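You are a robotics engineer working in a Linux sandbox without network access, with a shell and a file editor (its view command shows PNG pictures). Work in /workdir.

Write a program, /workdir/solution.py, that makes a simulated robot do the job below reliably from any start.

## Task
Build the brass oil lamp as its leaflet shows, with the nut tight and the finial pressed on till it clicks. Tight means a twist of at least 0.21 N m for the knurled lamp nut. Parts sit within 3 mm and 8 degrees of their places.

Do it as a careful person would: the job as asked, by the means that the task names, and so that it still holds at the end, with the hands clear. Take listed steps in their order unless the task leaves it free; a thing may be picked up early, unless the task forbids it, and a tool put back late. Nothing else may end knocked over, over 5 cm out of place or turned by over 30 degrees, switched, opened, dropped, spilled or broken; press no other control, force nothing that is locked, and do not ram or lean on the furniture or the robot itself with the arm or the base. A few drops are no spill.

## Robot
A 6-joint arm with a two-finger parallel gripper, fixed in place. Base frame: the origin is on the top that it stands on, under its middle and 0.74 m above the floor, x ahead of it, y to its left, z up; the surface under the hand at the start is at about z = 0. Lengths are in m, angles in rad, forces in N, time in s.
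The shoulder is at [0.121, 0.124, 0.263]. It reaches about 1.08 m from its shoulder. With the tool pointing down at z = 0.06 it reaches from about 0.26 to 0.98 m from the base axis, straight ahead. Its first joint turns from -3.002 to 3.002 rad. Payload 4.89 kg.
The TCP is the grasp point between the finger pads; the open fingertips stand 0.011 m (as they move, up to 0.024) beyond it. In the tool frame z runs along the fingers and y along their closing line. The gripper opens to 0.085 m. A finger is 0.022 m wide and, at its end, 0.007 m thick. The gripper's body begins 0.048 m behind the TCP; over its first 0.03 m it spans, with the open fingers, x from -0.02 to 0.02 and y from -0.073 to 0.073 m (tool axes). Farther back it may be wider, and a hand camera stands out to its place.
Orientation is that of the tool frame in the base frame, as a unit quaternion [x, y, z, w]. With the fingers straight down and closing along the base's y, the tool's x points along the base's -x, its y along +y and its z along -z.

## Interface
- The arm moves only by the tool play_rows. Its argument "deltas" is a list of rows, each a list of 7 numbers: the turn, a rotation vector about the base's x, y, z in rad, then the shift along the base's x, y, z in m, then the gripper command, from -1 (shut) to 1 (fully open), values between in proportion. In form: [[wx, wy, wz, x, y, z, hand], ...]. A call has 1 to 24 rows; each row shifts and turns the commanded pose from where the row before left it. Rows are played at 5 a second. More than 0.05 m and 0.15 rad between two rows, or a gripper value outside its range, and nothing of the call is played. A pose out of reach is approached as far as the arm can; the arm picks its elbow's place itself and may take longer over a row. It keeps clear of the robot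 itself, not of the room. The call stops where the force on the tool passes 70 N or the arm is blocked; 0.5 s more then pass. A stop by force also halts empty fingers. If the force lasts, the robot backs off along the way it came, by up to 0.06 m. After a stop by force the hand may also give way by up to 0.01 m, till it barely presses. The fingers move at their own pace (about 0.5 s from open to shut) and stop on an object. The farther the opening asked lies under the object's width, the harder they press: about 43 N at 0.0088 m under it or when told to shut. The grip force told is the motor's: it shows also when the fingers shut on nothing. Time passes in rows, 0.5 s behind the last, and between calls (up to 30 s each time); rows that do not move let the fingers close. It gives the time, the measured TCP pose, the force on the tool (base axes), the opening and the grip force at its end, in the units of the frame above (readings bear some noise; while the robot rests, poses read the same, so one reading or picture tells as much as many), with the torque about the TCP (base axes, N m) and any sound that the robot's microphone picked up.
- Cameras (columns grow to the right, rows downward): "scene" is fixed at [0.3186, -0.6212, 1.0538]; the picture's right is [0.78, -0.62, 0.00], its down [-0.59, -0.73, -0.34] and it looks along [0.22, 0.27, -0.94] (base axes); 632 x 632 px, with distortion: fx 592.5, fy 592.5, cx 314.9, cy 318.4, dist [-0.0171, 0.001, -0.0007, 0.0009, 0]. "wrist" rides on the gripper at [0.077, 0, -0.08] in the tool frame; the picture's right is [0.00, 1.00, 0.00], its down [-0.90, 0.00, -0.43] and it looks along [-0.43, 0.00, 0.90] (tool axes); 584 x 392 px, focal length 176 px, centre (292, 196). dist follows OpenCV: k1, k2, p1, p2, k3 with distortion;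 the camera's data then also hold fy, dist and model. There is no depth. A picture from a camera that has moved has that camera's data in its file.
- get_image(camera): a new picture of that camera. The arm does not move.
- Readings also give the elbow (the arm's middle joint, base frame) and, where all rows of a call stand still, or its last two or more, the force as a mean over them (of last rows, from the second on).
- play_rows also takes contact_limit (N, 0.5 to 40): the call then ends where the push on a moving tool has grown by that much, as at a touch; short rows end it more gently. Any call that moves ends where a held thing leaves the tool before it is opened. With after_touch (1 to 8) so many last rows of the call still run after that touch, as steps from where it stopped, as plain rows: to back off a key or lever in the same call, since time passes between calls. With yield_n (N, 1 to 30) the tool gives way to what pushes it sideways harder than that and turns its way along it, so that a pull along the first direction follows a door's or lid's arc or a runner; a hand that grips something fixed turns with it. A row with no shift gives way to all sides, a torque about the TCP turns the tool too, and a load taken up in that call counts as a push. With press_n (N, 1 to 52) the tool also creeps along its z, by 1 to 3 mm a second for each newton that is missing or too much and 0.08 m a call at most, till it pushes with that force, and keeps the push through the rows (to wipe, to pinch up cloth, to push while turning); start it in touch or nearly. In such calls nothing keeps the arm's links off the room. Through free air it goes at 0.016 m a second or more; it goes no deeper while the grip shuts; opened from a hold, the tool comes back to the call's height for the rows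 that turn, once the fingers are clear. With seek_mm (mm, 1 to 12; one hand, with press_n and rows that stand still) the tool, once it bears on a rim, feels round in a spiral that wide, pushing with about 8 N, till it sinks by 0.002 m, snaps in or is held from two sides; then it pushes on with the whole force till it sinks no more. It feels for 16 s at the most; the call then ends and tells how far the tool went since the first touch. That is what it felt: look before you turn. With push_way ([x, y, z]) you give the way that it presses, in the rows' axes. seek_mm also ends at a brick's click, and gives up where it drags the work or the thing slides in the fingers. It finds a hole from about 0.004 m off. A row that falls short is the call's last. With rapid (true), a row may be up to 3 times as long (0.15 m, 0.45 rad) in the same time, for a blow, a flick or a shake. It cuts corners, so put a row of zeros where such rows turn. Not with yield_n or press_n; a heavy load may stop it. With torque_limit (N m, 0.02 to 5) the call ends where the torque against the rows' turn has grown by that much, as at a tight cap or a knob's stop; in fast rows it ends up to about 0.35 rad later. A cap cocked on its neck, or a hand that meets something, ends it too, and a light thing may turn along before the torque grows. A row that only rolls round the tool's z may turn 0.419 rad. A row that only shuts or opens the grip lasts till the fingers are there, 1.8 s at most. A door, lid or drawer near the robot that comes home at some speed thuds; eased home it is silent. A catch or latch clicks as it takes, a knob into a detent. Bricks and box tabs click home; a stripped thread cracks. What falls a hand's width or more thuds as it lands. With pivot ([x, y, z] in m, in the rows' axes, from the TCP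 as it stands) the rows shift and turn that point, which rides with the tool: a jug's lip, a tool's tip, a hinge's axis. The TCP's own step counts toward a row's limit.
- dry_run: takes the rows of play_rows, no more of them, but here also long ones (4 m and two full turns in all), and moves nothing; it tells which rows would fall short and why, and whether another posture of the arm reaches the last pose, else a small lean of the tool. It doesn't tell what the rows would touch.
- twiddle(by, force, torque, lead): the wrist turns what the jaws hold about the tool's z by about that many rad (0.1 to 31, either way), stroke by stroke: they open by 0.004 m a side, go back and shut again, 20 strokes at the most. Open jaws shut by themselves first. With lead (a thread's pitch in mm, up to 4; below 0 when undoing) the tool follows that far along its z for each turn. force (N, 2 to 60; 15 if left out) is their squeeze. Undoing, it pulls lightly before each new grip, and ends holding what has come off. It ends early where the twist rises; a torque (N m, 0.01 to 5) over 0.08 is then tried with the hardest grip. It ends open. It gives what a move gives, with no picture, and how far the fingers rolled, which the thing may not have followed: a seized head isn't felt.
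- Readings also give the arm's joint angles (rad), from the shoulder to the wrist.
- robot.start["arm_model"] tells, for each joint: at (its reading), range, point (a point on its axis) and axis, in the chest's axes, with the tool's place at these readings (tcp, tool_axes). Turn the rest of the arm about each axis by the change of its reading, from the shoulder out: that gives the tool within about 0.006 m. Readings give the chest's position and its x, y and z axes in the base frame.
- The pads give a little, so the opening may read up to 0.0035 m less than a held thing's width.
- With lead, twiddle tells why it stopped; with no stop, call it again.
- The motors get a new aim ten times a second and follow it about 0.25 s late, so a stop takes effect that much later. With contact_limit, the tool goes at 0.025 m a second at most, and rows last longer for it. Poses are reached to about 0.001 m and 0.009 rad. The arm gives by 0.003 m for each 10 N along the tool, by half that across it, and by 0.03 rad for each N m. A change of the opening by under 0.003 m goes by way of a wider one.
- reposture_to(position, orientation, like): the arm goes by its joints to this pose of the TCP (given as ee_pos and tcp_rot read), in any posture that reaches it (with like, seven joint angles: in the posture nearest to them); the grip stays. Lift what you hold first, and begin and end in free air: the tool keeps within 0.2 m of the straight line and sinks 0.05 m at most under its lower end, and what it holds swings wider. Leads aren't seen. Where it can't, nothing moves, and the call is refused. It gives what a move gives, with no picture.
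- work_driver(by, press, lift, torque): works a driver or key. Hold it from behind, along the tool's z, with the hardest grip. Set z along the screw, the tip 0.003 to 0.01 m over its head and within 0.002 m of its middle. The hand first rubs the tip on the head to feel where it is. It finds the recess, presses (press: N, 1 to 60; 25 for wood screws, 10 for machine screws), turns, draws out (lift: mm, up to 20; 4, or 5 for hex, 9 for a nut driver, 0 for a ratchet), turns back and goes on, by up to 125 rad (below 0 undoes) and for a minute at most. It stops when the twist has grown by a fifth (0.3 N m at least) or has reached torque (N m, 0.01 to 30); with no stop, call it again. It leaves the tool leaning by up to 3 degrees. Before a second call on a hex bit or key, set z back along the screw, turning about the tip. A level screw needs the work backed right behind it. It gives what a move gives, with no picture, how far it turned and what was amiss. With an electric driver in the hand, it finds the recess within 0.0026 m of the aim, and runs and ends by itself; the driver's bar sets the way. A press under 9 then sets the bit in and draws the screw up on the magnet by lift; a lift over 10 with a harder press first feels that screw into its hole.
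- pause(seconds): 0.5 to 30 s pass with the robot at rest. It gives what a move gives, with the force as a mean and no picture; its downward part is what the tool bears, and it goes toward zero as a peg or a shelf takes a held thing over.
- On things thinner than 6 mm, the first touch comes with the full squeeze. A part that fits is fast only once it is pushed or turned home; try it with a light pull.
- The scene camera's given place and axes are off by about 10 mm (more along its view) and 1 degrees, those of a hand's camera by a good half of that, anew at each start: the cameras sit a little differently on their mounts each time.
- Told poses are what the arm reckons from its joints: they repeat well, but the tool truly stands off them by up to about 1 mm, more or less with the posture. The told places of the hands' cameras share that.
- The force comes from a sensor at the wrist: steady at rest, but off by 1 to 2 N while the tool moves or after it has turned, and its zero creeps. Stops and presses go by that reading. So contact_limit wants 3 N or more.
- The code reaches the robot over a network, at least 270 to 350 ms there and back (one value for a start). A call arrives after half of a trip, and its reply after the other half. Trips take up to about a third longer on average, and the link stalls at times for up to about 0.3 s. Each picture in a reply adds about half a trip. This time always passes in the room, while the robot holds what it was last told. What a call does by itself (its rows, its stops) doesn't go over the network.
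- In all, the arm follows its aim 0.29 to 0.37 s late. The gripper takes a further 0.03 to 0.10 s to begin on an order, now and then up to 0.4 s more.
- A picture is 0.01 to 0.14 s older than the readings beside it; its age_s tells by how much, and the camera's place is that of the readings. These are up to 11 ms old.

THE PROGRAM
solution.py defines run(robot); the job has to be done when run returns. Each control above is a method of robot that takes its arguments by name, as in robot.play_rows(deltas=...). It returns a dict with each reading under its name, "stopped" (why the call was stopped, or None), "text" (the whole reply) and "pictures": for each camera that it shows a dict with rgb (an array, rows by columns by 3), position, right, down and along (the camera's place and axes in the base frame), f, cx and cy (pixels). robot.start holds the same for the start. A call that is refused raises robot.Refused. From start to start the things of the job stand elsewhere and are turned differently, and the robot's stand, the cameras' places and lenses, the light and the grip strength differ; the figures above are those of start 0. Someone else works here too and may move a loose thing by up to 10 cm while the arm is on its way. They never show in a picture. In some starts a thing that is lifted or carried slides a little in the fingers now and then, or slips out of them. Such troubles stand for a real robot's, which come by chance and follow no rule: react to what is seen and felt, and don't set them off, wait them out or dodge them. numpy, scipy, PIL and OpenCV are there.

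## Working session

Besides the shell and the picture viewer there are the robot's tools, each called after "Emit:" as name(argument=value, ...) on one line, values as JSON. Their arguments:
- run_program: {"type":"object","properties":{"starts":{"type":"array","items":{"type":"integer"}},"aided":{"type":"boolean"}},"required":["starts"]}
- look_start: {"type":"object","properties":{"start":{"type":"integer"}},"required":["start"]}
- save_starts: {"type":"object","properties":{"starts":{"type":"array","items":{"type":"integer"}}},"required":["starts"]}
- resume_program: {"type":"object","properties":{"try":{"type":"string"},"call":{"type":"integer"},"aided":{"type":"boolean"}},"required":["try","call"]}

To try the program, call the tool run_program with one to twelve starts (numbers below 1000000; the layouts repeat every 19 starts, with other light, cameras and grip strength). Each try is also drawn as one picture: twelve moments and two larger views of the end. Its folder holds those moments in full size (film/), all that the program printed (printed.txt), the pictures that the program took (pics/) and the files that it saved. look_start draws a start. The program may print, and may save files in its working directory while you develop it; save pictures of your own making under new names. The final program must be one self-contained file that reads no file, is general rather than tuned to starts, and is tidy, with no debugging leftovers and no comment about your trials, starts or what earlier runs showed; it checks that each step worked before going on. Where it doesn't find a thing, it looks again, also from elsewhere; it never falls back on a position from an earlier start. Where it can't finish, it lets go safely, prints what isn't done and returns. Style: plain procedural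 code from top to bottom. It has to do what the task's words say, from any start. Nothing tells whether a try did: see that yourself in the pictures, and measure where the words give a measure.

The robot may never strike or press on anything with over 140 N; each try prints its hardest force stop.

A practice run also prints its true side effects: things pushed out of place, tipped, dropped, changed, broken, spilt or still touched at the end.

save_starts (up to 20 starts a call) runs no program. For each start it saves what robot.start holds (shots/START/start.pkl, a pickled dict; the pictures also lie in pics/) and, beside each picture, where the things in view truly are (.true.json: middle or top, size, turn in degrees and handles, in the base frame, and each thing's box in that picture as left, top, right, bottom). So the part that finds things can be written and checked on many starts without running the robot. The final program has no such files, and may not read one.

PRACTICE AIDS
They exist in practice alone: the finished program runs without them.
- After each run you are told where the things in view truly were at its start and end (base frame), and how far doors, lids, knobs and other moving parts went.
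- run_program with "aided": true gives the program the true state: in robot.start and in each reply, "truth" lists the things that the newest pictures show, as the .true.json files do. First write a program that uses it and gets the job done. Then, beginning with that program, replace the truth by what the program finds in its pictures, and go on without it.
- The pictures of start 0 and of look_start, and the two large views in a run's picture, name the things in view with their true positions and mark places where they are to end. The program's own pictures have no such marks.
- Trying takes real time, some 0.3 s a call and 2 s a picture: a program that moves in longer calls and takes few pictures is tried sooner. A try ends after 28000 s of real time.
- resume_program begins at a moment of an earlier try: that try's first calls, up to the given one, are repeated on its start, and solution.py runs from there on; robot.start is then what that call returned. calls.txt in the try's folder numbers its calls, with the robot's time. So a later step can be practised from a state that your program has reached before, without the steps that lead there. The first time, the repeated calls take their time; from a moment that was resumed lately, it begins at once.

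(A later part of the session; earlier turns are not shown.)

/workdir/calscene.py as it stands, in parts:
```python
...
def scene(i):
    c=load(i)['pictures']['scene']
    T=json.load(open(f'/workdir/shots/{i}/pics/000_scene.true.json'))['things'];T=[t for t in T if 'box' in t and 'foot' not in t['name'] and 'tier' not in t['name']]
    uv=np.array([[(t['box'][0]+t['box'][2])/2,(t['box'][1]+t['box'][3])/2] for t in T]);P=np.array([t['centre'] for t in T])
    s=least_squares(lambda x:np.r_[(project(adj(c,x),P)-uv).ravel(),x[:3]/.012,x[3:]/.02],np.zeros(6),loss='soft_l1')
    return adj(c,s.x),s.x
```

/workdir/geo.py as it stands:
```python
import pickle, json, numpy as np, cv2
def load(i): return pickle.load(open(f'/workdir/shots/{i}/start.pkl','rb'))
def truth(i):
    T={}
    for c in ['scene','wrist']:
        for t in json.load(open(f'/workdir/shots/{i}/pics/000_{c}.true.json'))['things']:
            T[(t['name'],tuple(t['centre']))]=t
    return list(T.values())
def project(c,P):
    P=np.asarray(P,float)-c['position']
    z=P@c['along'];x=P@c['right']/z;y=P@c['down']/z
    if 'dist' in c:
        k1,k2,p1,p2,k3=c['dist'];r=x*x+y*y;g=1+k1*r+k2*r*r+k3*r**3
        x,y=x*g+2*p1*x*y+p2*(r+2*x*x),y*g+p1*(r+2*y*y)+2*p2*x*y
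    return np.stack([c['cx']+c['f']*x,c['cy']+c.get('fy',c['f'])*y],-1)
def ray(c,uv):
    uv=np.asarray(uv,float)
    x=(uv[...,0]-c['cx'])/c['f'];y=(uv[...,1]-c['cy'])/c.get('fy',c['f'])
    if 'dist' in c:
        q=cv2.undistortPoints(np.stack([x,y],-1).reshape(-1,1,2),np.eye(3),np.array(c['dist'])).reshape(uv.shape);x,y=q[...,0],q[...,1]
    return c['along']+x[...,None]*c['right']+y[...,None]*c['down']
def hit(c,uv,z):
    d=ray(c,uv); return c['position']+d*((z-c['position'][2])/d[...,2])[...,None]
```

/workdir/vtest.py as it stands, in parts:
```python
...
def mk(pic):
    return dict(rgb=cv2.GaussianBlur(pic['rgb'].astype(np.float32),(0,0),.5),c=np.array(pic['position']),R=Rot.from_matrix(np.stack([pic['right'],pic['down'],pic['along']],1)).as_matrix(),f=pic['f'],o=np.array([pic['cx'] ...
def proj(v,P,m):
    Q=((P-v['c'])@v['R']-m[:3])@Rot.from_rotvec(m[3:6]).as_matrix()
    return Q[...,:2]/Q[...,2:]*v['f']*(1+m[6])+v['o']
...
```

View /workdir/start0/pics/000_scene.png

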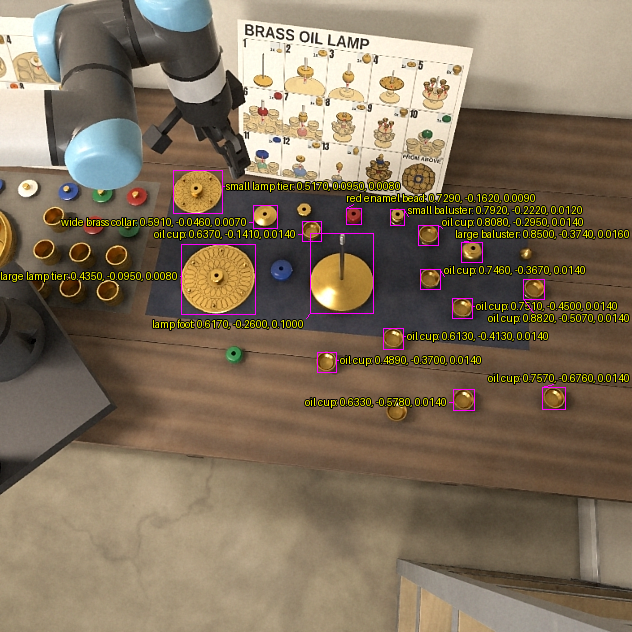

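```bash
cd /workdir; cat show.py vt2.py vtest.py; ls runs; python -c "
import pickle,glob
for f in sorted(glob.glob('runs/*/log.pkl')):
    L=pickle.load(open(f,'rb')); print(f,[l['name'] for l in L])
"
```

```text
import pickle,sys,numpy as np,cv2
from PIL import Image
L=pickle.load(open(sys.argv[1]+'/log.pkl','rb'))
names=sys.argv[2:] 
ims=[]
for l in L:
    if l['cam']=='wrist' and (not names or l['name'] in names):
        im=cv2.resize(l['pic']['rgb'][120:340,182:402],(440,440),interpolation=cv2.INTER_CUBIC)
        cv2.putText(im,l['name'],(3,14),0,.5,(255,255,0));ims.append(im)
while len(ims)%4: ims.append(ims[0]*0)
Image.fromarray(np.vstack([np.hstack(ims[k:k+4]) for k in range(0,len(ims),4)])).save('v/a.png')
from vtest import *
from PIL import Image
def gn(res,x,it=6,c=.4,nprior=0):
    for _ in range(it):
        r=res(x);J=np.stack([(res(x+e)-r)/1e-6 for e in np.eye(len(x))*1e-6],1)
        w=1/(1+(r/c)**2);w[len(r)-nprior:]=1
        for _ in range(4):
            d=np.linalg.solve(J.T@(J*w[:,None])+1e-9*np.eye(len(x)),-J.T@(w*r));w=1/(1+((r+J@d)/c)**2);w[len(r)-nprior:]=1
        x=x+d
    return x
L=pickle.load(open('runs/004_start0/log.pkl','rb'))
sift=cv2.SIFT_create(contrastThreshold=.02)
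V=[mk(l['pic']) for l in L]
H=dict(green=(0.365,-0.245,.017),blue=(0.543,-0.163,.015),nut=(0.661,-0.087,.013),collar=(0.591,-0.046,.014),red=(0.729,-0.162,.017),sbal=(0.792,-0.222,.024),lbal=(0.85,-0.374,.032),ltier=(0.435,-0.095,.016),stier=(0.517,0.095,.016))
def hole(v,P,m):
    g=np.arange(-32,33)*.00025;X,Y=np.meshgrid(g,g);P=np.array(P)
    for it in range(4):
        uv=proj(v,P+np.stack([X,Y,0*X],-1),m).astype(np.float32);I=cv2.remap(v['rgb'],uv[...,0],uv[...,1],1).max(2)
        r=np.hypot(X,Y);hi=np.median(I[(r>.006)&(r<.008)]);lo=np.percentile(I[r<.006],15)
        w=np.clip((hi-I)/(hi-lo)*2-.5,0,1)*(r<(.008 if it<2 else .0065))
        P=P+[(w*X).sum()/w.sum(),(w*Y).sum()/w.sum(),0]
    return proj(v,P,m),np.sqrt(w.sum()/np.pi)*.25,lo/hi
m=np.zeros(9);names=list(H);Ps=np.array([H[n] for n in names])
for rep in range(3):
    O=[]
    for i,v in enumerate(V):
        for j,P in enumerate(Ps):
            d=P-v['c'];D=np.linalg.norm(d)
            if D>.36 or d@v['R'][:,2]<.05 or -d[2]/D<.55: continue
            uv=proj(v,P,m)
            if not(15<uv[0]<570 and 15<uv[1]<225): continue
            uv,r,q=hole(v,P,m)
            if 3.3<r<5.2 and q<.5: O.append((i,j,uv,r))
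    for free in (0,1):
        def res(x):
            mm=x[:9];P=x[9:36].reshape(9,3);dv=x[36:].reshape(-1,3)
            return np.concatenate([proj(V[i],P[j]+dv[i],mm)-uv for i,j,uv,r in O]+[dv.ravel()/.0003*.1,mm[6:]*[1e4 if not free else .1,1,1],(P[:,2]-[H[n][2] for n in names])/.001*.1])
        x=gn(res,np.r_[m,Ps.ravel(),np.zeros(3*len(V))],4,.3,3*len(V)+12);r=res(x)[:2*len(O)]
        if rep==2: print(len(O),x[:3]*1000,np.degrees(x[3:6]),x[6],'mad',np.median(abs(r)),'dv',x[36:].reshape(-1,3).std(0)*1000);print((x[9:36].reshape(9,3)*1000).round(1).tolist())
        if not free: m=x[:9];Ps=x[9:36].reshape(9,3)
print([(names[j],round(np.median([o[3] for o in O if o[1]==j]),2)) for j in range(9)])
pickle.dump((m,dict(zip(names,Ps))),open('/tmp/cal4.pkl','wb'))
ims=[]
for l,v in zip(L,V):
    n=l['name'].split('_')[0]
    if n not in H: continue
    b=np.r_[Ps[names.index(n)][:2],0];uv=proj(v,pts(SH[n])+b,m);k=(uv@N.T).argmax(0);c=uv.mean(0);h=np.ptp(uv,axis=0).max()*.6;s=150/h
    M=np.array([[s,0,150-s*c[0]],[0,s,150-s*c[1]]]);im=cv2.warpAffine(l['pic']['rgb'],M,(300,300),flags=cv2.INTER_CUBIC)
    e,ok=edges(v,uv[k],n,3,0)
    for p,q in zip(uv[k],uv[k]+e[:,None]*N):
        cv2.circle(im,tuple((M@np.r_[p,1]).round().astype(int)),1,(255,255,255),-1);cv2.circle(im,tuple((M@np.r_[q,1]).round().astype(int)),1,(0,255,255),-1)
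    ims.append(im)
ims=ims[:18]
Image.fromarray(np.vstack([np.hstack(ims[k:k+6]) for k in range(0,len(ims),6)])).save('v/a.png')
import pickle,numpy as np,cv2
from scipy.spatial.transform import Rotation as Rot
from scipy.optimize import least_squares
np.set_printoptions(precision=2,suppress=True,linewidth=160)
SH=dict(collar=[(24,0),(24,8),(12,14)],lbal=[(12,0),(17,5),(19.3,11),(20,16),(19.3,21),(17,26),(12,32)],sbal=[(12,0),(13.5,8),(14,12),(12,24)],
red=[(11,0),(15,4),(16,8.5),(15,13),(10,17)],green=[(11,0),(15,4),(16,8.5),(15,13),(10,17)],blue=[(21,0),(21,8),(8,16)],nut=[(15,2),(15,12)],cup=[(11,0),(17,19),(17.5,28)],
ltier=[(74,0),(74,3)],stier=[(52,0),(52,3)],foot=[(61,0),(61,10),(30,23)],finial=[(7,0),(11,18),(2,34)])
TI=dict(red=(0,1),green=(1,0),blue=(2,0))
def mk(pic):
    return dict(rgb=cv2.GaussianBlur(pic['rgb'].astype(np.float32),(0,0),.5),c=np.array(pic['position']),R=Rot.from_matrix(np.stack([pic['right'],pic['down'],pic['along']],1)).as_matrix(),f=pic['f'],o=np.array([pic['cx'],pic['cy']])-.5)
def proj(v,P,m):
    Q=((P-v['c'])@v['R']-m[:3])@Rot.from_rotvec(m[3:6]).as_matrix()
    return Q[...,:2]/Q[...,2:]*v['f']*(1+m[6])+v['o']
A=np.linspace(0,2*np.pi,120,endpoint=False);K=np.linspace(0,2*np.pi,36,endpoint=False);N=np.stack([np.cos(K),np.sin(K)],1)
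def pts(sh): return np.concatenate([np.stack([r*np.cos(A),r*np.sin(A),z+0*A],1) for r,z in sh])/1000
def edges(v,uv,name,reach,mode):
    t=np.arange(-reach-3,reach+3.01,.25);S=(uv[:,None]+t[None,:,None]*N[:,None]).astype(np.float32)
    C=cv2.remap(v['rgb'],S[...,0],S[...,1],cv2.INTER_LINEAR);a,b=TI.get(name,(1,2))
    s=np.log((C[...,a]+8)/(C[...,b]+8));g=s[:,:-8]-s[:,8:];tt=t[4:-4];g=g*(abs(tt)<=reach);k=g.argmax(1);st=g.max(1);e=tt[k]
    if mode==0: w=np.maximum(g-.5*st[:,None],0)*(abs(tt-e[:,None])<2)
    else:
        if mode==1: G=np.linalg.norm(C[:,:-4]-C[:,4:],axis=2)[:,2:-2]
        if mode==2: L=np.log(C+15);G=np.linalg.norm(L[:,:-4]-L[:,4:],axis=2)[:,2:-2]
        if mode==3: L=C[...,a]-1.2*C[...,b];G=(L[:,:-4]-L[:,4:])[:,2:-2]
        if mode==4: L=np.sqrt(C+5);L=L[...,a]-L[...,b];G=(L[:,:-4]-L[:,4:])[:,2:-2]
        G=G*(abs(tt-e[:,None])<1.6);w=np.maximum(G-.6*G.max(1,keepdims=True),0)
    e=(w*tt).sum(1)/(w.sum(1)+1e-9)
    ok=(st>.15)&(uv[:,1]<232)&(uv[:,1]>4)&(uv[:,0]>4)&(uv[:,0]<580)
    return e,ok
def bundle(V,parts,mode,shape=False,maxd=.3):
    SH_={k:np.array(v,float) for k,v in SH.items()}
    names=sorted({n for n,_ in parts});xy=np.array([p[:2] for _,p in parts]);m=np.zeros(9);dv=np.zeros((len(V),3))
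    for reach in (10,6,3,2,2,2):
        O=[]
        for i,v in enumerate(V):
            for j,(n,_) in enumerate(parts):
                b=np.r_[xy[j],0]
                if np.linalg.norm(b-v['c'])>maxd or (b-v['c'])@v['R'][:,2]<.06: continue
                P=pts(SH_[n]);uv=proj(v,P+b+dv[i],m);k=(uv@N.T).argmax(0);e,ok=edges(v,uv[k],n,reach,mode)
                if ok.sum()>20: O.append((i,j,k[ok],N[ok],((uv[k]*N).sum(1)+e)[ok]))
        sv=np.concatenate([SH_[n].ravel() for n in names]) if shape and reach<4 else np.zeros(0);s0=np.concatenate([np.array(SH[n],float).ravel() for n in names])[:len(sv)]
        def un(x):
            m=x[:9];xy=x[9:9+2*len(parts)].reshape(-1,2);dv=x[9+2*len(parts):][:3*len(V)].reshape(-1,3);s=x[9+2*len(parts)+3*len(V):];S=dict(SH_);k=0
            if len(s):
                for n in names: S[n]=s[k:k+S[n].size].reshape(-1,2);k+=S[n].size
            return m,xy,dv,s,S
        def res(x,prior=True):
            m,xy,dv,s,S=un(x);PP={n:pts(S[n]) for n in names}
            r=[(proj(V[i],PP[parts[j][0]][k]+np.r_[xy[j],0]+dv[i],m)*n).sum(1)+m[7]-d for i,j,k,n,d in O]
            if not prior: return r
            return np.concatenate(r+[dv.ravel()/.0005*.5,m[:3]/.05,m[3:6]/.1,m[6:]/[.01,1,1],(s-s0)/2])
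        x=least_squares(res,np.r_[m,xy.ravel(),dv.ravel(),sv],loss='soft_l1',f_scale=.3,x_scale='jac',max_nfev=8).x
        m,xy,dv,s,SH_=un(x)
    r=res(x,False)
    print('mode',mode,'m',m[:3]*1000,np.degrees(m[3:6]),'f',round(m[6],4),'bias',round(m[7],2),'mad',np.median(abs(np.concatenate(r))).round(3),'dv',dv.std(0)*1000)
    return m,xy,dv,SH_,O,r
if __name__=='__main__':
    L=pickle.load(open('runs/004_start0/log.pkl','rb'));V=[mk(l['pic']) for l in L if 'rod' not in l['name']]
    parts=list(dict(green=(0.365,-0.245),blue=(0.543,-0.163),nut=(0.661,-0.087),collar=(0.591,-0.046),red=(0.729,-0.162),sbal=(0.792,-0.222),lbal=(0.85,-0.374),finial=(0.929,-0.446),cup=(0.489,-0.37),ltier=(0.435,-0.095),stier=(0.517,0.095),foot=(.617,-.26)).items())
    parts+=[('cup',p) for p in [(0.808,-0.295),(0.613,-0.413),(0.751,-0.45),(0.637,-0.141),(0.746,-0.367)]]
    for mode in (0,1,2,4):
        m,xy,dv,S,O,r=bundle(V,parts,mode,True,.25)
        print(((xy-[p for _,p in parts])*1000).round(1).tolist())
        if mode in(2,4):
            for n in S: print(n,S[n].round(1).tolist())
002_start0
003_start10
004_start0
005_start0
006_start4
007_start1
007_start11
007_start12
007_start13
007_start14
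007_start16
007_start2
007_start3
007_start6
007_start9
008_start1
008_start11
008_start13
008_start6
008_start9
runs/002_start0/log.pkl ['a', 'tier', 'stier', 'collar', 'nut', 'cup', 'rod', 'bal']
runs/003_start10/log.pkl ['side', 'sideshut', 'shut', 'w0.024', 'w0.036', 'w0.048', 'w0.06', 'back', 'front']
runs/004_start0/log.pkl ['green_top', 'green_side', 'green_side2', 'blue_top', 'blue_side', 'blue_side2', 'nut_top', 'nut_side', 'nut_side2', 'collar_top', 'collar_side', 'collar_side2', 'red_top', 'red_side', 'red_side2', 'sbal_top', 'sbal_side', 'lbal_top', 'lbal_side', 'finial_top', 'finial_side', 'cup_top', 'cup_side', 'cup_side2', 'ltier_top', 'ltier_side', 'ltier_side2', 'stier_top', 'stier_side', 'stier_side2', 'rod_top', 'rod_side', 'rod_side2', 'foot_side']
runs/005_start0/log.pkl ['hover', 'at', 'shut', 'up', 'over', 'in', 'after', 'at2', 'over2', 'in2', 'after2']
runs/008_start1/log.pkl ['h0', 's0', 's1', 's2', 's3', 's4', 's5', 's6', 'scene']
runs/008_start11/log.pkl ['h0', 's0', 's1', 's2', 's3', 's4', 's5', 's6', 'scene']
runs/008_start13/log.pkl ['h0', 's0', 's1', 's2', 's3', 's4', 's5', 's6', 'scene']
runs/008_start6/log.pkl ['h0', 's0', 's1', 's2', 's3', 's4', 's5', 's6', 'scene']
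runs/008_start9/log.pkl ['h0', 's0', 's1', 's2', 's3', 's4', 's5', 's6', 'scene']
```

```bash
cd /workdir; cat > /tmp/m.py <<'E'
import pickle,numpy as np,cv2
from PIL import Image
L=pickle.load(open('runs/008_start6/log.pkl','rb'))
ims=[l['pic']['rgb'] for l in L if l['cam']=='wrist']
Image.fromarray(np.vstack([np.hstack(ims[k:k+2]) for k in range(0,8,2)])).save('v/a.png')
L=pickle.load(open('runs/004_start0/log.pkl','rb'))
ims=[]
for l in L:
    if l['name'] in('ltier_top','ltier_side','stier_top','stier_side','cup_top','cup_side','finial_side','nut_side'):
        ims.append(cv2.resize(l['pic']['rgb'][96:266,192:392],(400,340),interpolation=cv2.INTER_CUBIC))
Image.fromarray(np.vstack([np.hstack(ims[k:k+4]) for k in range(0,8,4)])).save('v/b.png')
E
python /tmp/m.py
```

```text
(no output)
```

View /workdir/v/a.png

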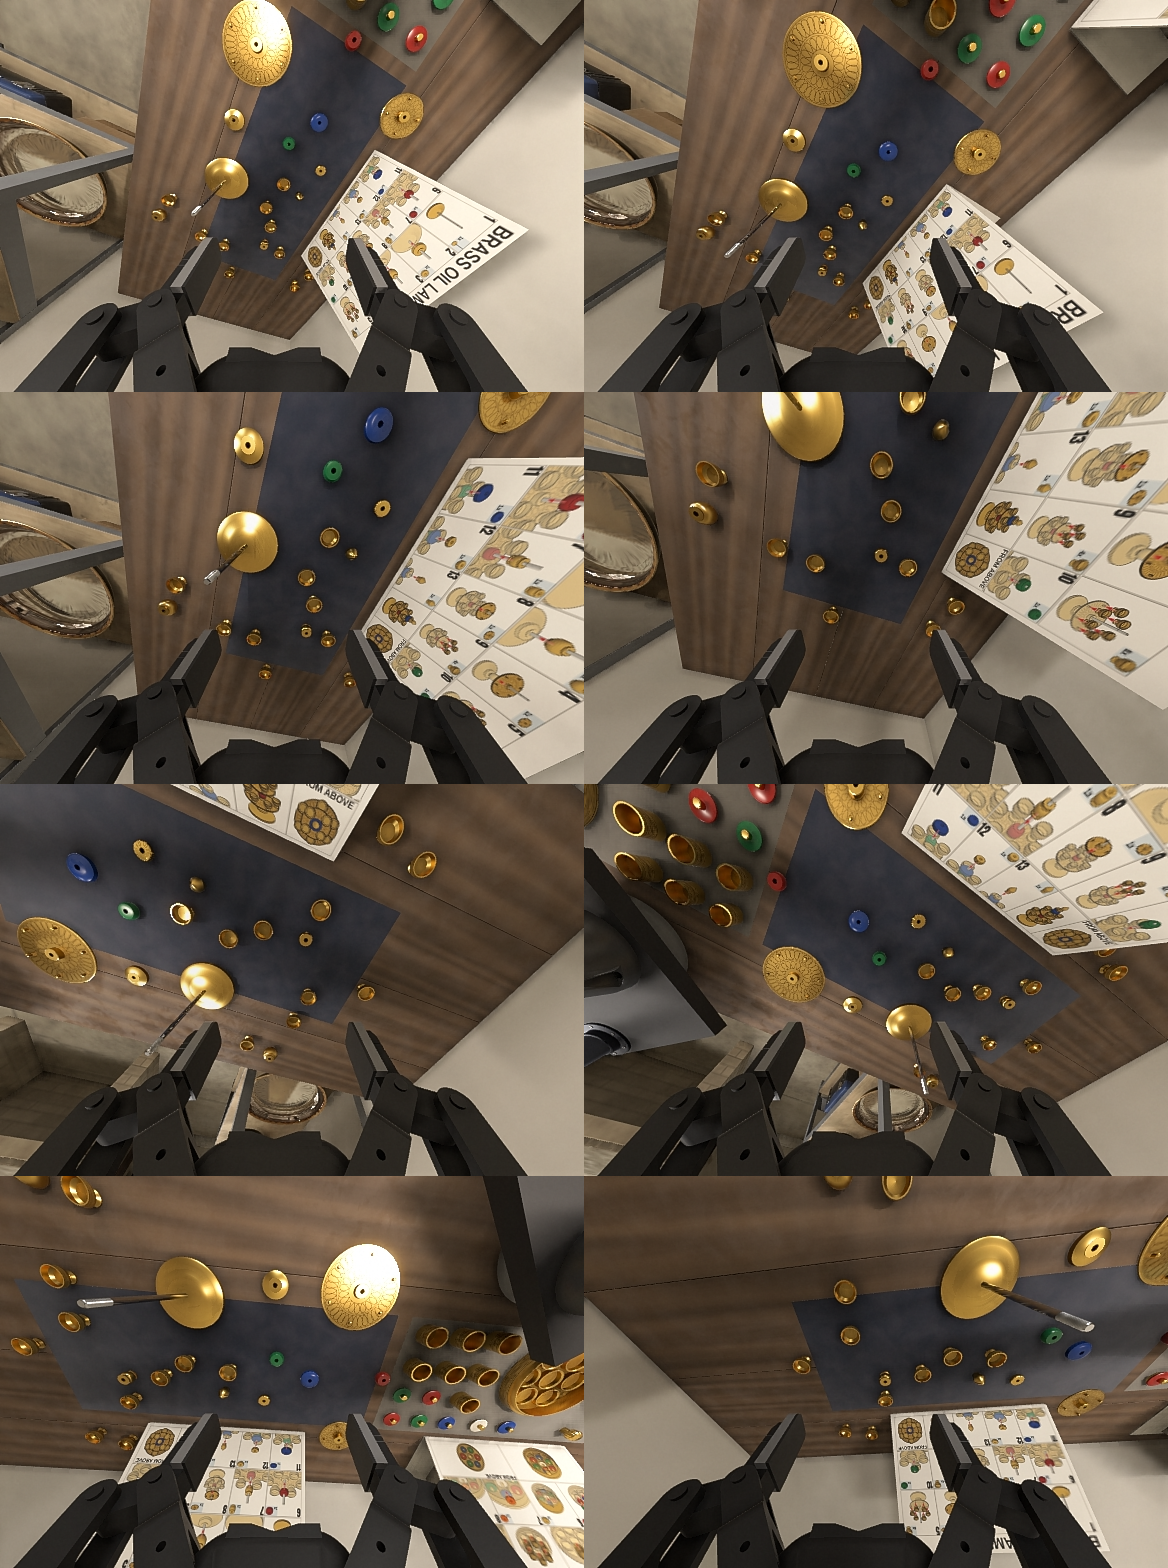

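View /workdir/v/b.png

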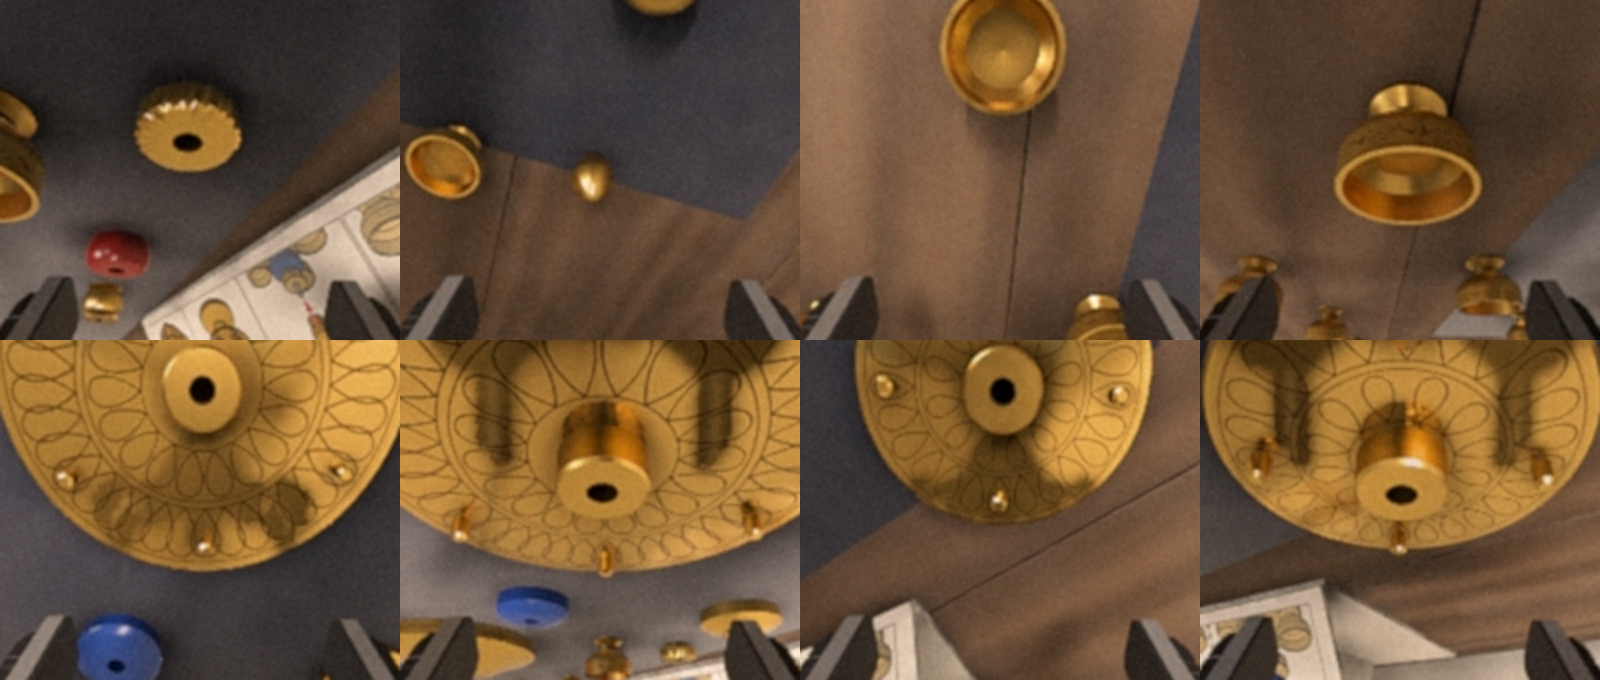

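```bash
cd /workdir; cat calscene.py; cat > /tmp/m.py <<'E'
import sys;sys.path.insert(0,'/workdir')
from vtest import *
from geo import truth
from PIL import Image
m,P=pickle.load(open('/tmp/cal4.pkl','rb'))
print(m,{k:(v*1000).round(1).tolist() for k,v in P.items()})
print([t for t in truth(0) if 'tier' in t['name'] or 'foot' in t['name']])
L=pickle.load(open('runs/004_start0/log.pkl','rb'))
rows=[]
for n,r in (('ltier',.08),('stier',.06)):
    ims=[]
    for l in L:
        if l['name'].startswith(n):
            v=mk(l['pic']);g=np.linspace(-r,r,481);X,Y=np.meshgrid(g,-g)
            uv=proj(v,np.stack([X+P[n][0],Y+P[n][1],0*X+.013],-1),m).astype(np.float32)
            ims.append(cv2.remap(l['pic']['rgb'],uv[...,0],uv[...,1],cv2.INTER_CUBIC))
    rows.append(np.hstack(ims))
Image.fromarray(np.vstack(rows)).save('v/a.png')
E
python /tmp/m.py
```

```text
from geo import *
from scipy.optimize import least_squares
from scipy.spatial.transform import Rotation as Rot
def adj(c,x):
    c=dict(c);Q=Rot.from_rotvec(x[3:]).as_matrix();c['position']=c['position']+x[:3]
    for k in('right','down','along'):c[k]=Q@c[k]
    return c
def scene(i):
    c=load(i)['pictures']['scene']
    T=json.load(open(f'/workdir/shots/{i}/pics/000_scene.true.json'))['things'];T=[t for t in T if 'box' in t and 'foot' not in t['name'] and 'tier' not in t['name']]
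    uv=np.array([[(t['box'][0]+t['box'][2])/2,(t['box'][1]+t['box'][3])/2] for t in T]);P=np.array([t['centre'] for t in T])
    s=least_squares(lambda x:np.r_[(project(adj(c,x),P)-uv).ravel(),x[:3]/.012,x[3:]/.02],np.zeros(6),loss='soft_l1')
    return adj(c,s.x),s.x
[-0.   -0.   -0.    0.01 -0.01 -0.01 -0.    0.    0.  ] {'green': [368.3, -247.4, 18.0], 'blue': [544.1, -164.5, 13.4], 'nut': [661.1, -89.1, 13.4], 'collar': [592.7, -46.7, 14.3], 'red': [730.0, -163.5, 17.2], 'sbal': [793.4, -223.3, 24.4], 'lbal': [851.7, -375.4, 31.7], 'ltier': [436.5, -96.4, 16.7], 'stier': [518.6, 93.8, 16.7]}
[{'name': 'lamp foot', 'centre': [0.617, -0.26, 0.1], 'size': [0.122, 0.122, 0.2], 'yaw': -45.0, 'tilt': 0, 'foot_top_z': [0.0, 0.2], 'box': [167, 166, 245, 246]}, {'name': 'large lamp tier', 'centre': [0.435, -0.095, 0.008], 'size': [0.148, 0.148, 0.016], 'yaw': -42.0, 'tilt': 0, 'foot_top_z': [0.0, 0.016], 'box': [250, 65, 323, 147]}, {'name': 'small lamp tier', 'centre': [0.517, 0.095, 0.008], 'size': [0.104, 0.104, 0.016], 'yaw': -35.0, 'tilt': 0, 'foot_top_z': [0.0, 0.016], 'box': [348, 126, 396, 174]}]
```

View /workdir/v/a.png

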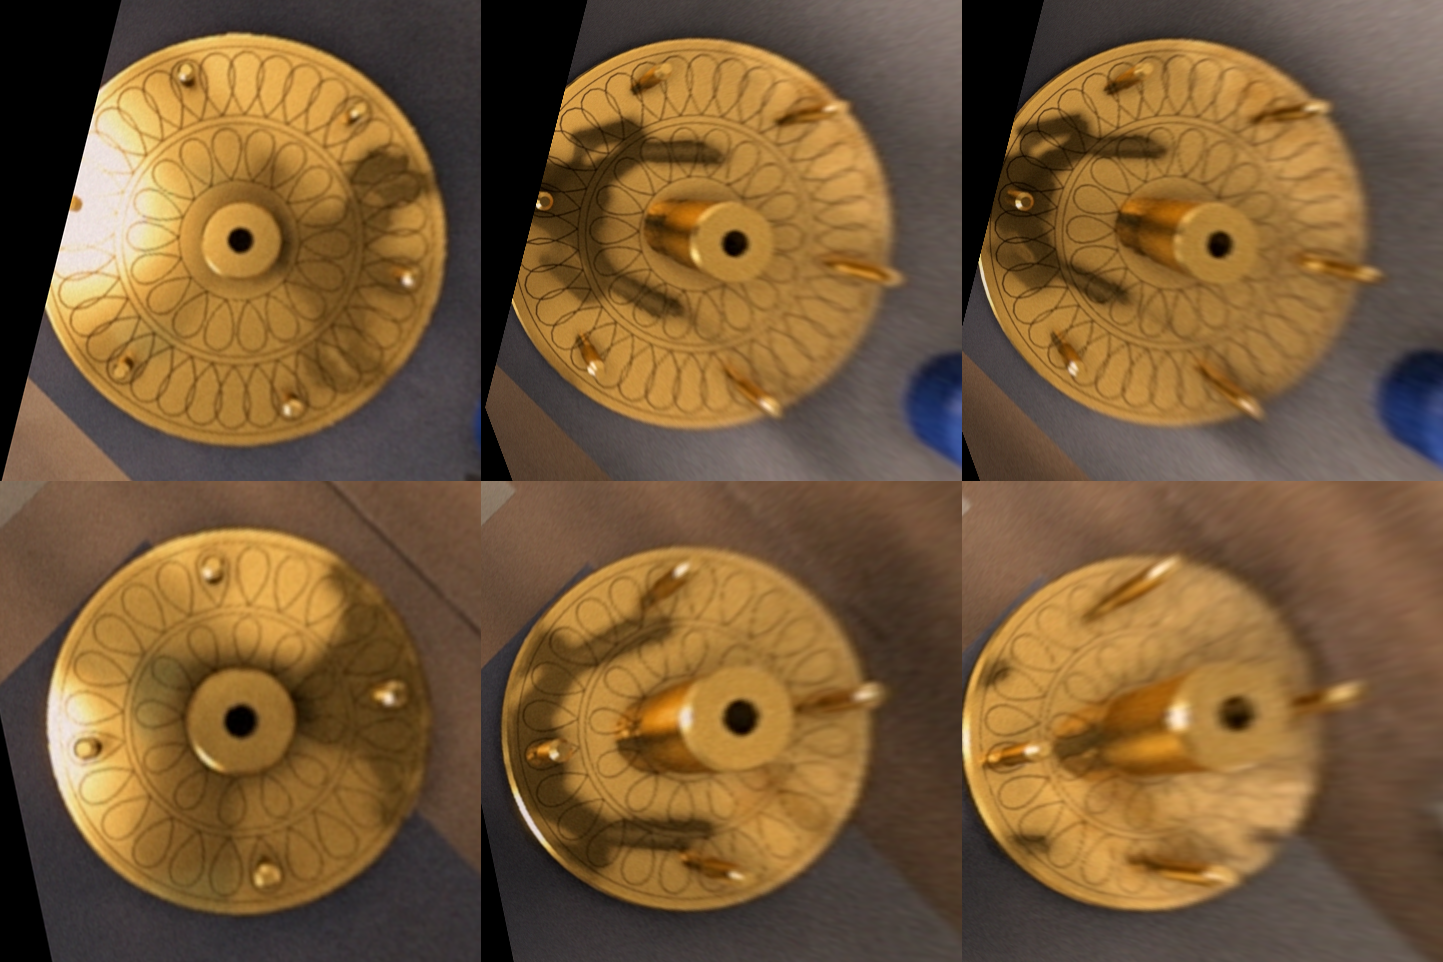

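```bash
cd /workdir
cat > /tmp/m.py <<'E'
import sys;sys.path.insert(0,'/workdir')
from vtest import *
from PIL import Image
ims=[]
for s,names in ((6,['h0','s4']),(1,['h0','s4']),(11,['h0','s4'])):
    L=pickle.load(open(f'runs/008_start{s}/log.pkl','rb'))
    row=[]
    for l in L:
        if l['name'] in names: row.append(l['pic']['rgb'])
    row.append(cv2.resize(L[-1]['pic']['rgb'],(392,392),interpolation=cv2.INTER_AREA))
    ims.append(np.hstack(row))
Image.fromarray(np.vstack(ims)).save('v/a.png')
from calscene import *
c,x=scene(0)
for n,uv,z in (('matBL',(163,175),0),('matFL',(146,316),0),('matFR',(528,349),0),('matBR',(535,215),0),('ped',(117,406),.1),('ped2',(0,492),.1),('ped3',(0,270),.1),('front',(300,470),0),('front',(630,502),0),('wall',(630,120),0),('wall',(180,92),0),('leafL',(243,178),0),('leafR',(445,203),0),('shelf',(400,565),.5),('shelf',(400,565),.3),('shelf',(400,565),.7)):
    print(n,hit(c,np.array(uv,float),z).round(3))
E
python /tmp/m.py
```

```text
matBL [0.48 0.18 0.  ]
matFL [ 0.28 -0.07  0.  ]
matFR [ 0.8  -0.58  0.  ]
matBR [ 1.01 -0.39  0.  ]
ped [ 0.16 -0.23  0.1 ]
ped2 [-0.07 -0.23  0.1 ]
ped3 [0.12 0.13 0.1 ]
front [ 0.33 -0.49  0.  ]
front [ 0.73 -0.88  0.  ]
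wall [ 1.34 -0.36  0.  ]
wall [0.64 0.34 0.  ]
leafL [0.61 0.06 0.  ]
leafR [ 0.89 -0.26  0.  ]
shelf [ 0.34 -0.67  0.5 ]
shelf [ 0.35 -0.69  0.3 ]
shelf [ 0.33 -0.66  0.7 ]
```

View /workdir/v/a.png

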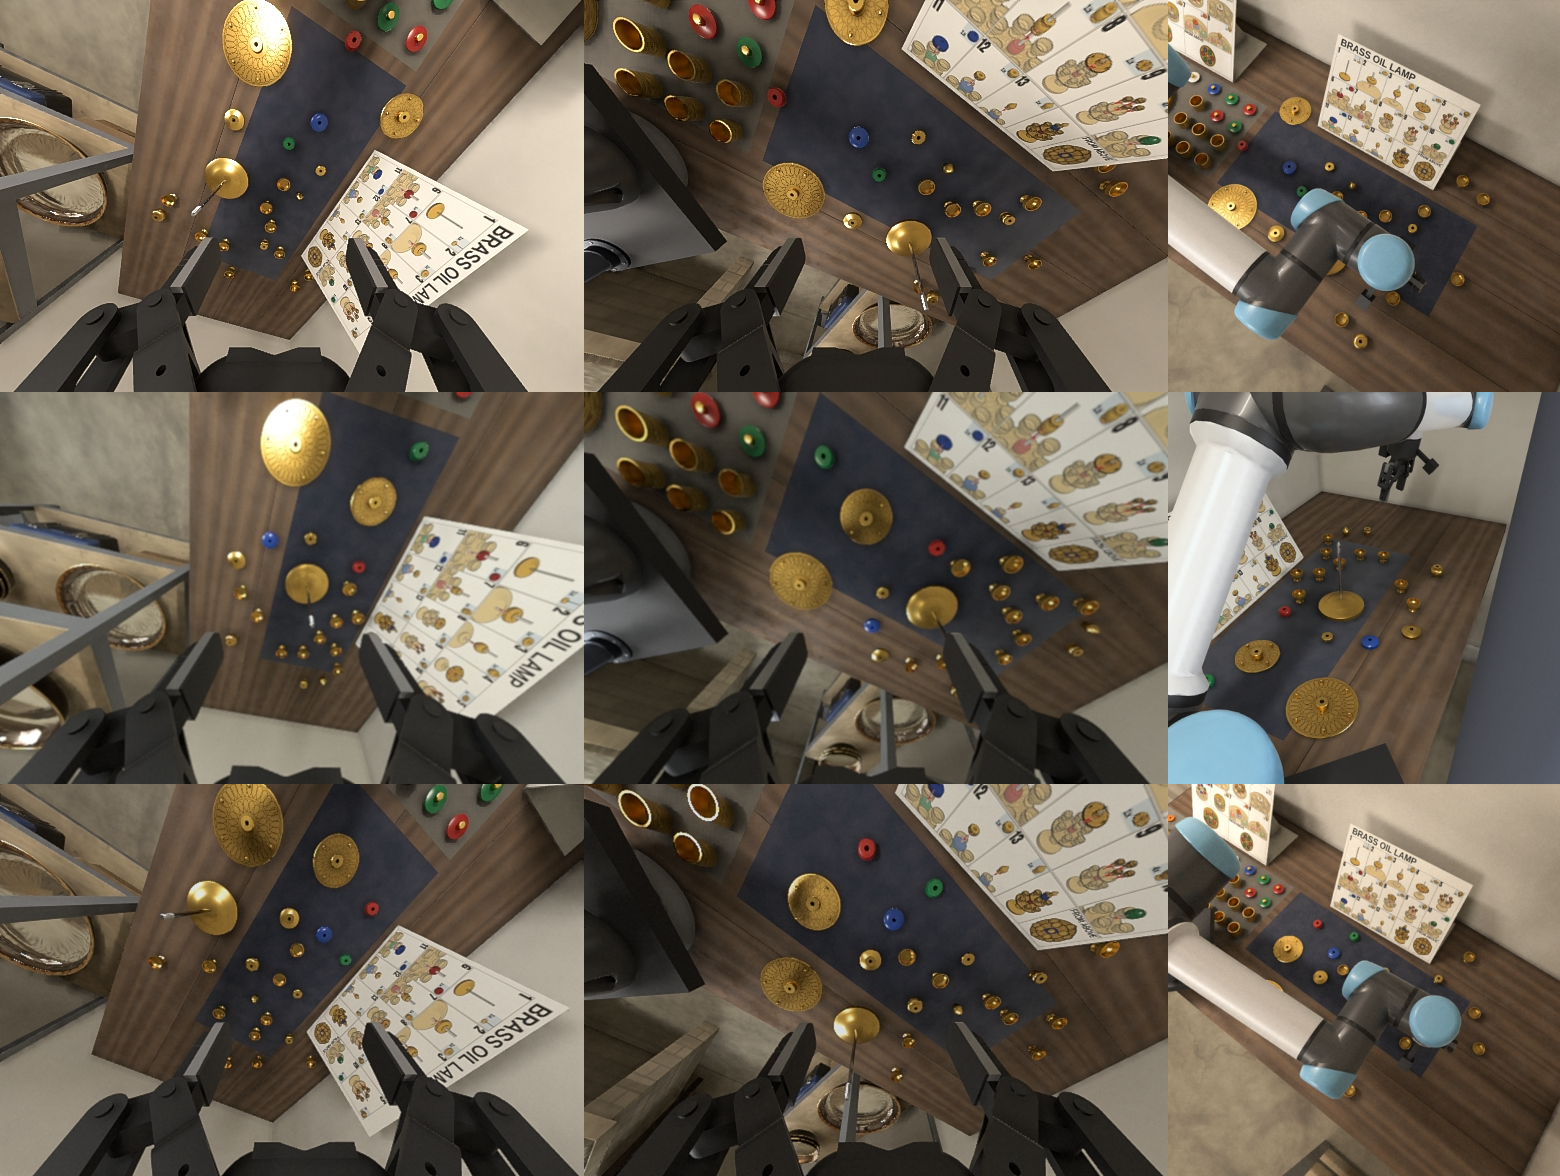

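```bash
cd /workdir; cat > /tmp/m.py <<'E'
import sys;sys.path.insert(0,'/workdir')
from vtest import *
from PIL import Image
from calscene import *
rows=[]
ims=[]
for s in range(19):
    c,x=scene(s)
    g=np.linspace(-.4,.4,260);X,Y=np.meshgrid(g,-g)
    P=np.stack([X,Y,0*X+.1],-1);uv=project(c,P).astype(np.float32);uv[((P-c['position'])@c['along'])<.05]=-9
    im=cv2.remap(c['rgb'],uv[...,0],uv[...,1],1)
    f=lambda x,y:(int((x+.4)/.8*259),int((.4-y)/.8*259))
    cv2.rectangle(im,f(-.23,.23),f(.16,-.23),(255,0,0));cv2.putText(im,str(s),(3,14),0,.5,(255,255,0));ims.append(im)
for s in (1,6,9,11,13):
    L=pickle.load(open(f'runs/008_start{s}/log.pkl','rb'));v=mk(L[5]['pic']);uv=proj(v,P,np.zeros(9)).astype(np.float32);uv[((P-v['c'])@v['R'][:,2])<.02]=-9
    im=cv2.remap(L[5]['pic']['rgb'],uv[...,0],uv[...,1],1);cv2.rectangle(im,f(-.23,.23),f(.16,-.23),(255,0,0));cv2.putText(im,'w%d'%s,(3,14),0,.5,(255,255,0));ims.append(im)
Image.fromarray(np.vstack([np.hstack(ims[k:k+6]) for k in range(0,24,6)])).save('v/a.png')
E
python /tmp/m.py
```

```text
(no output)
```

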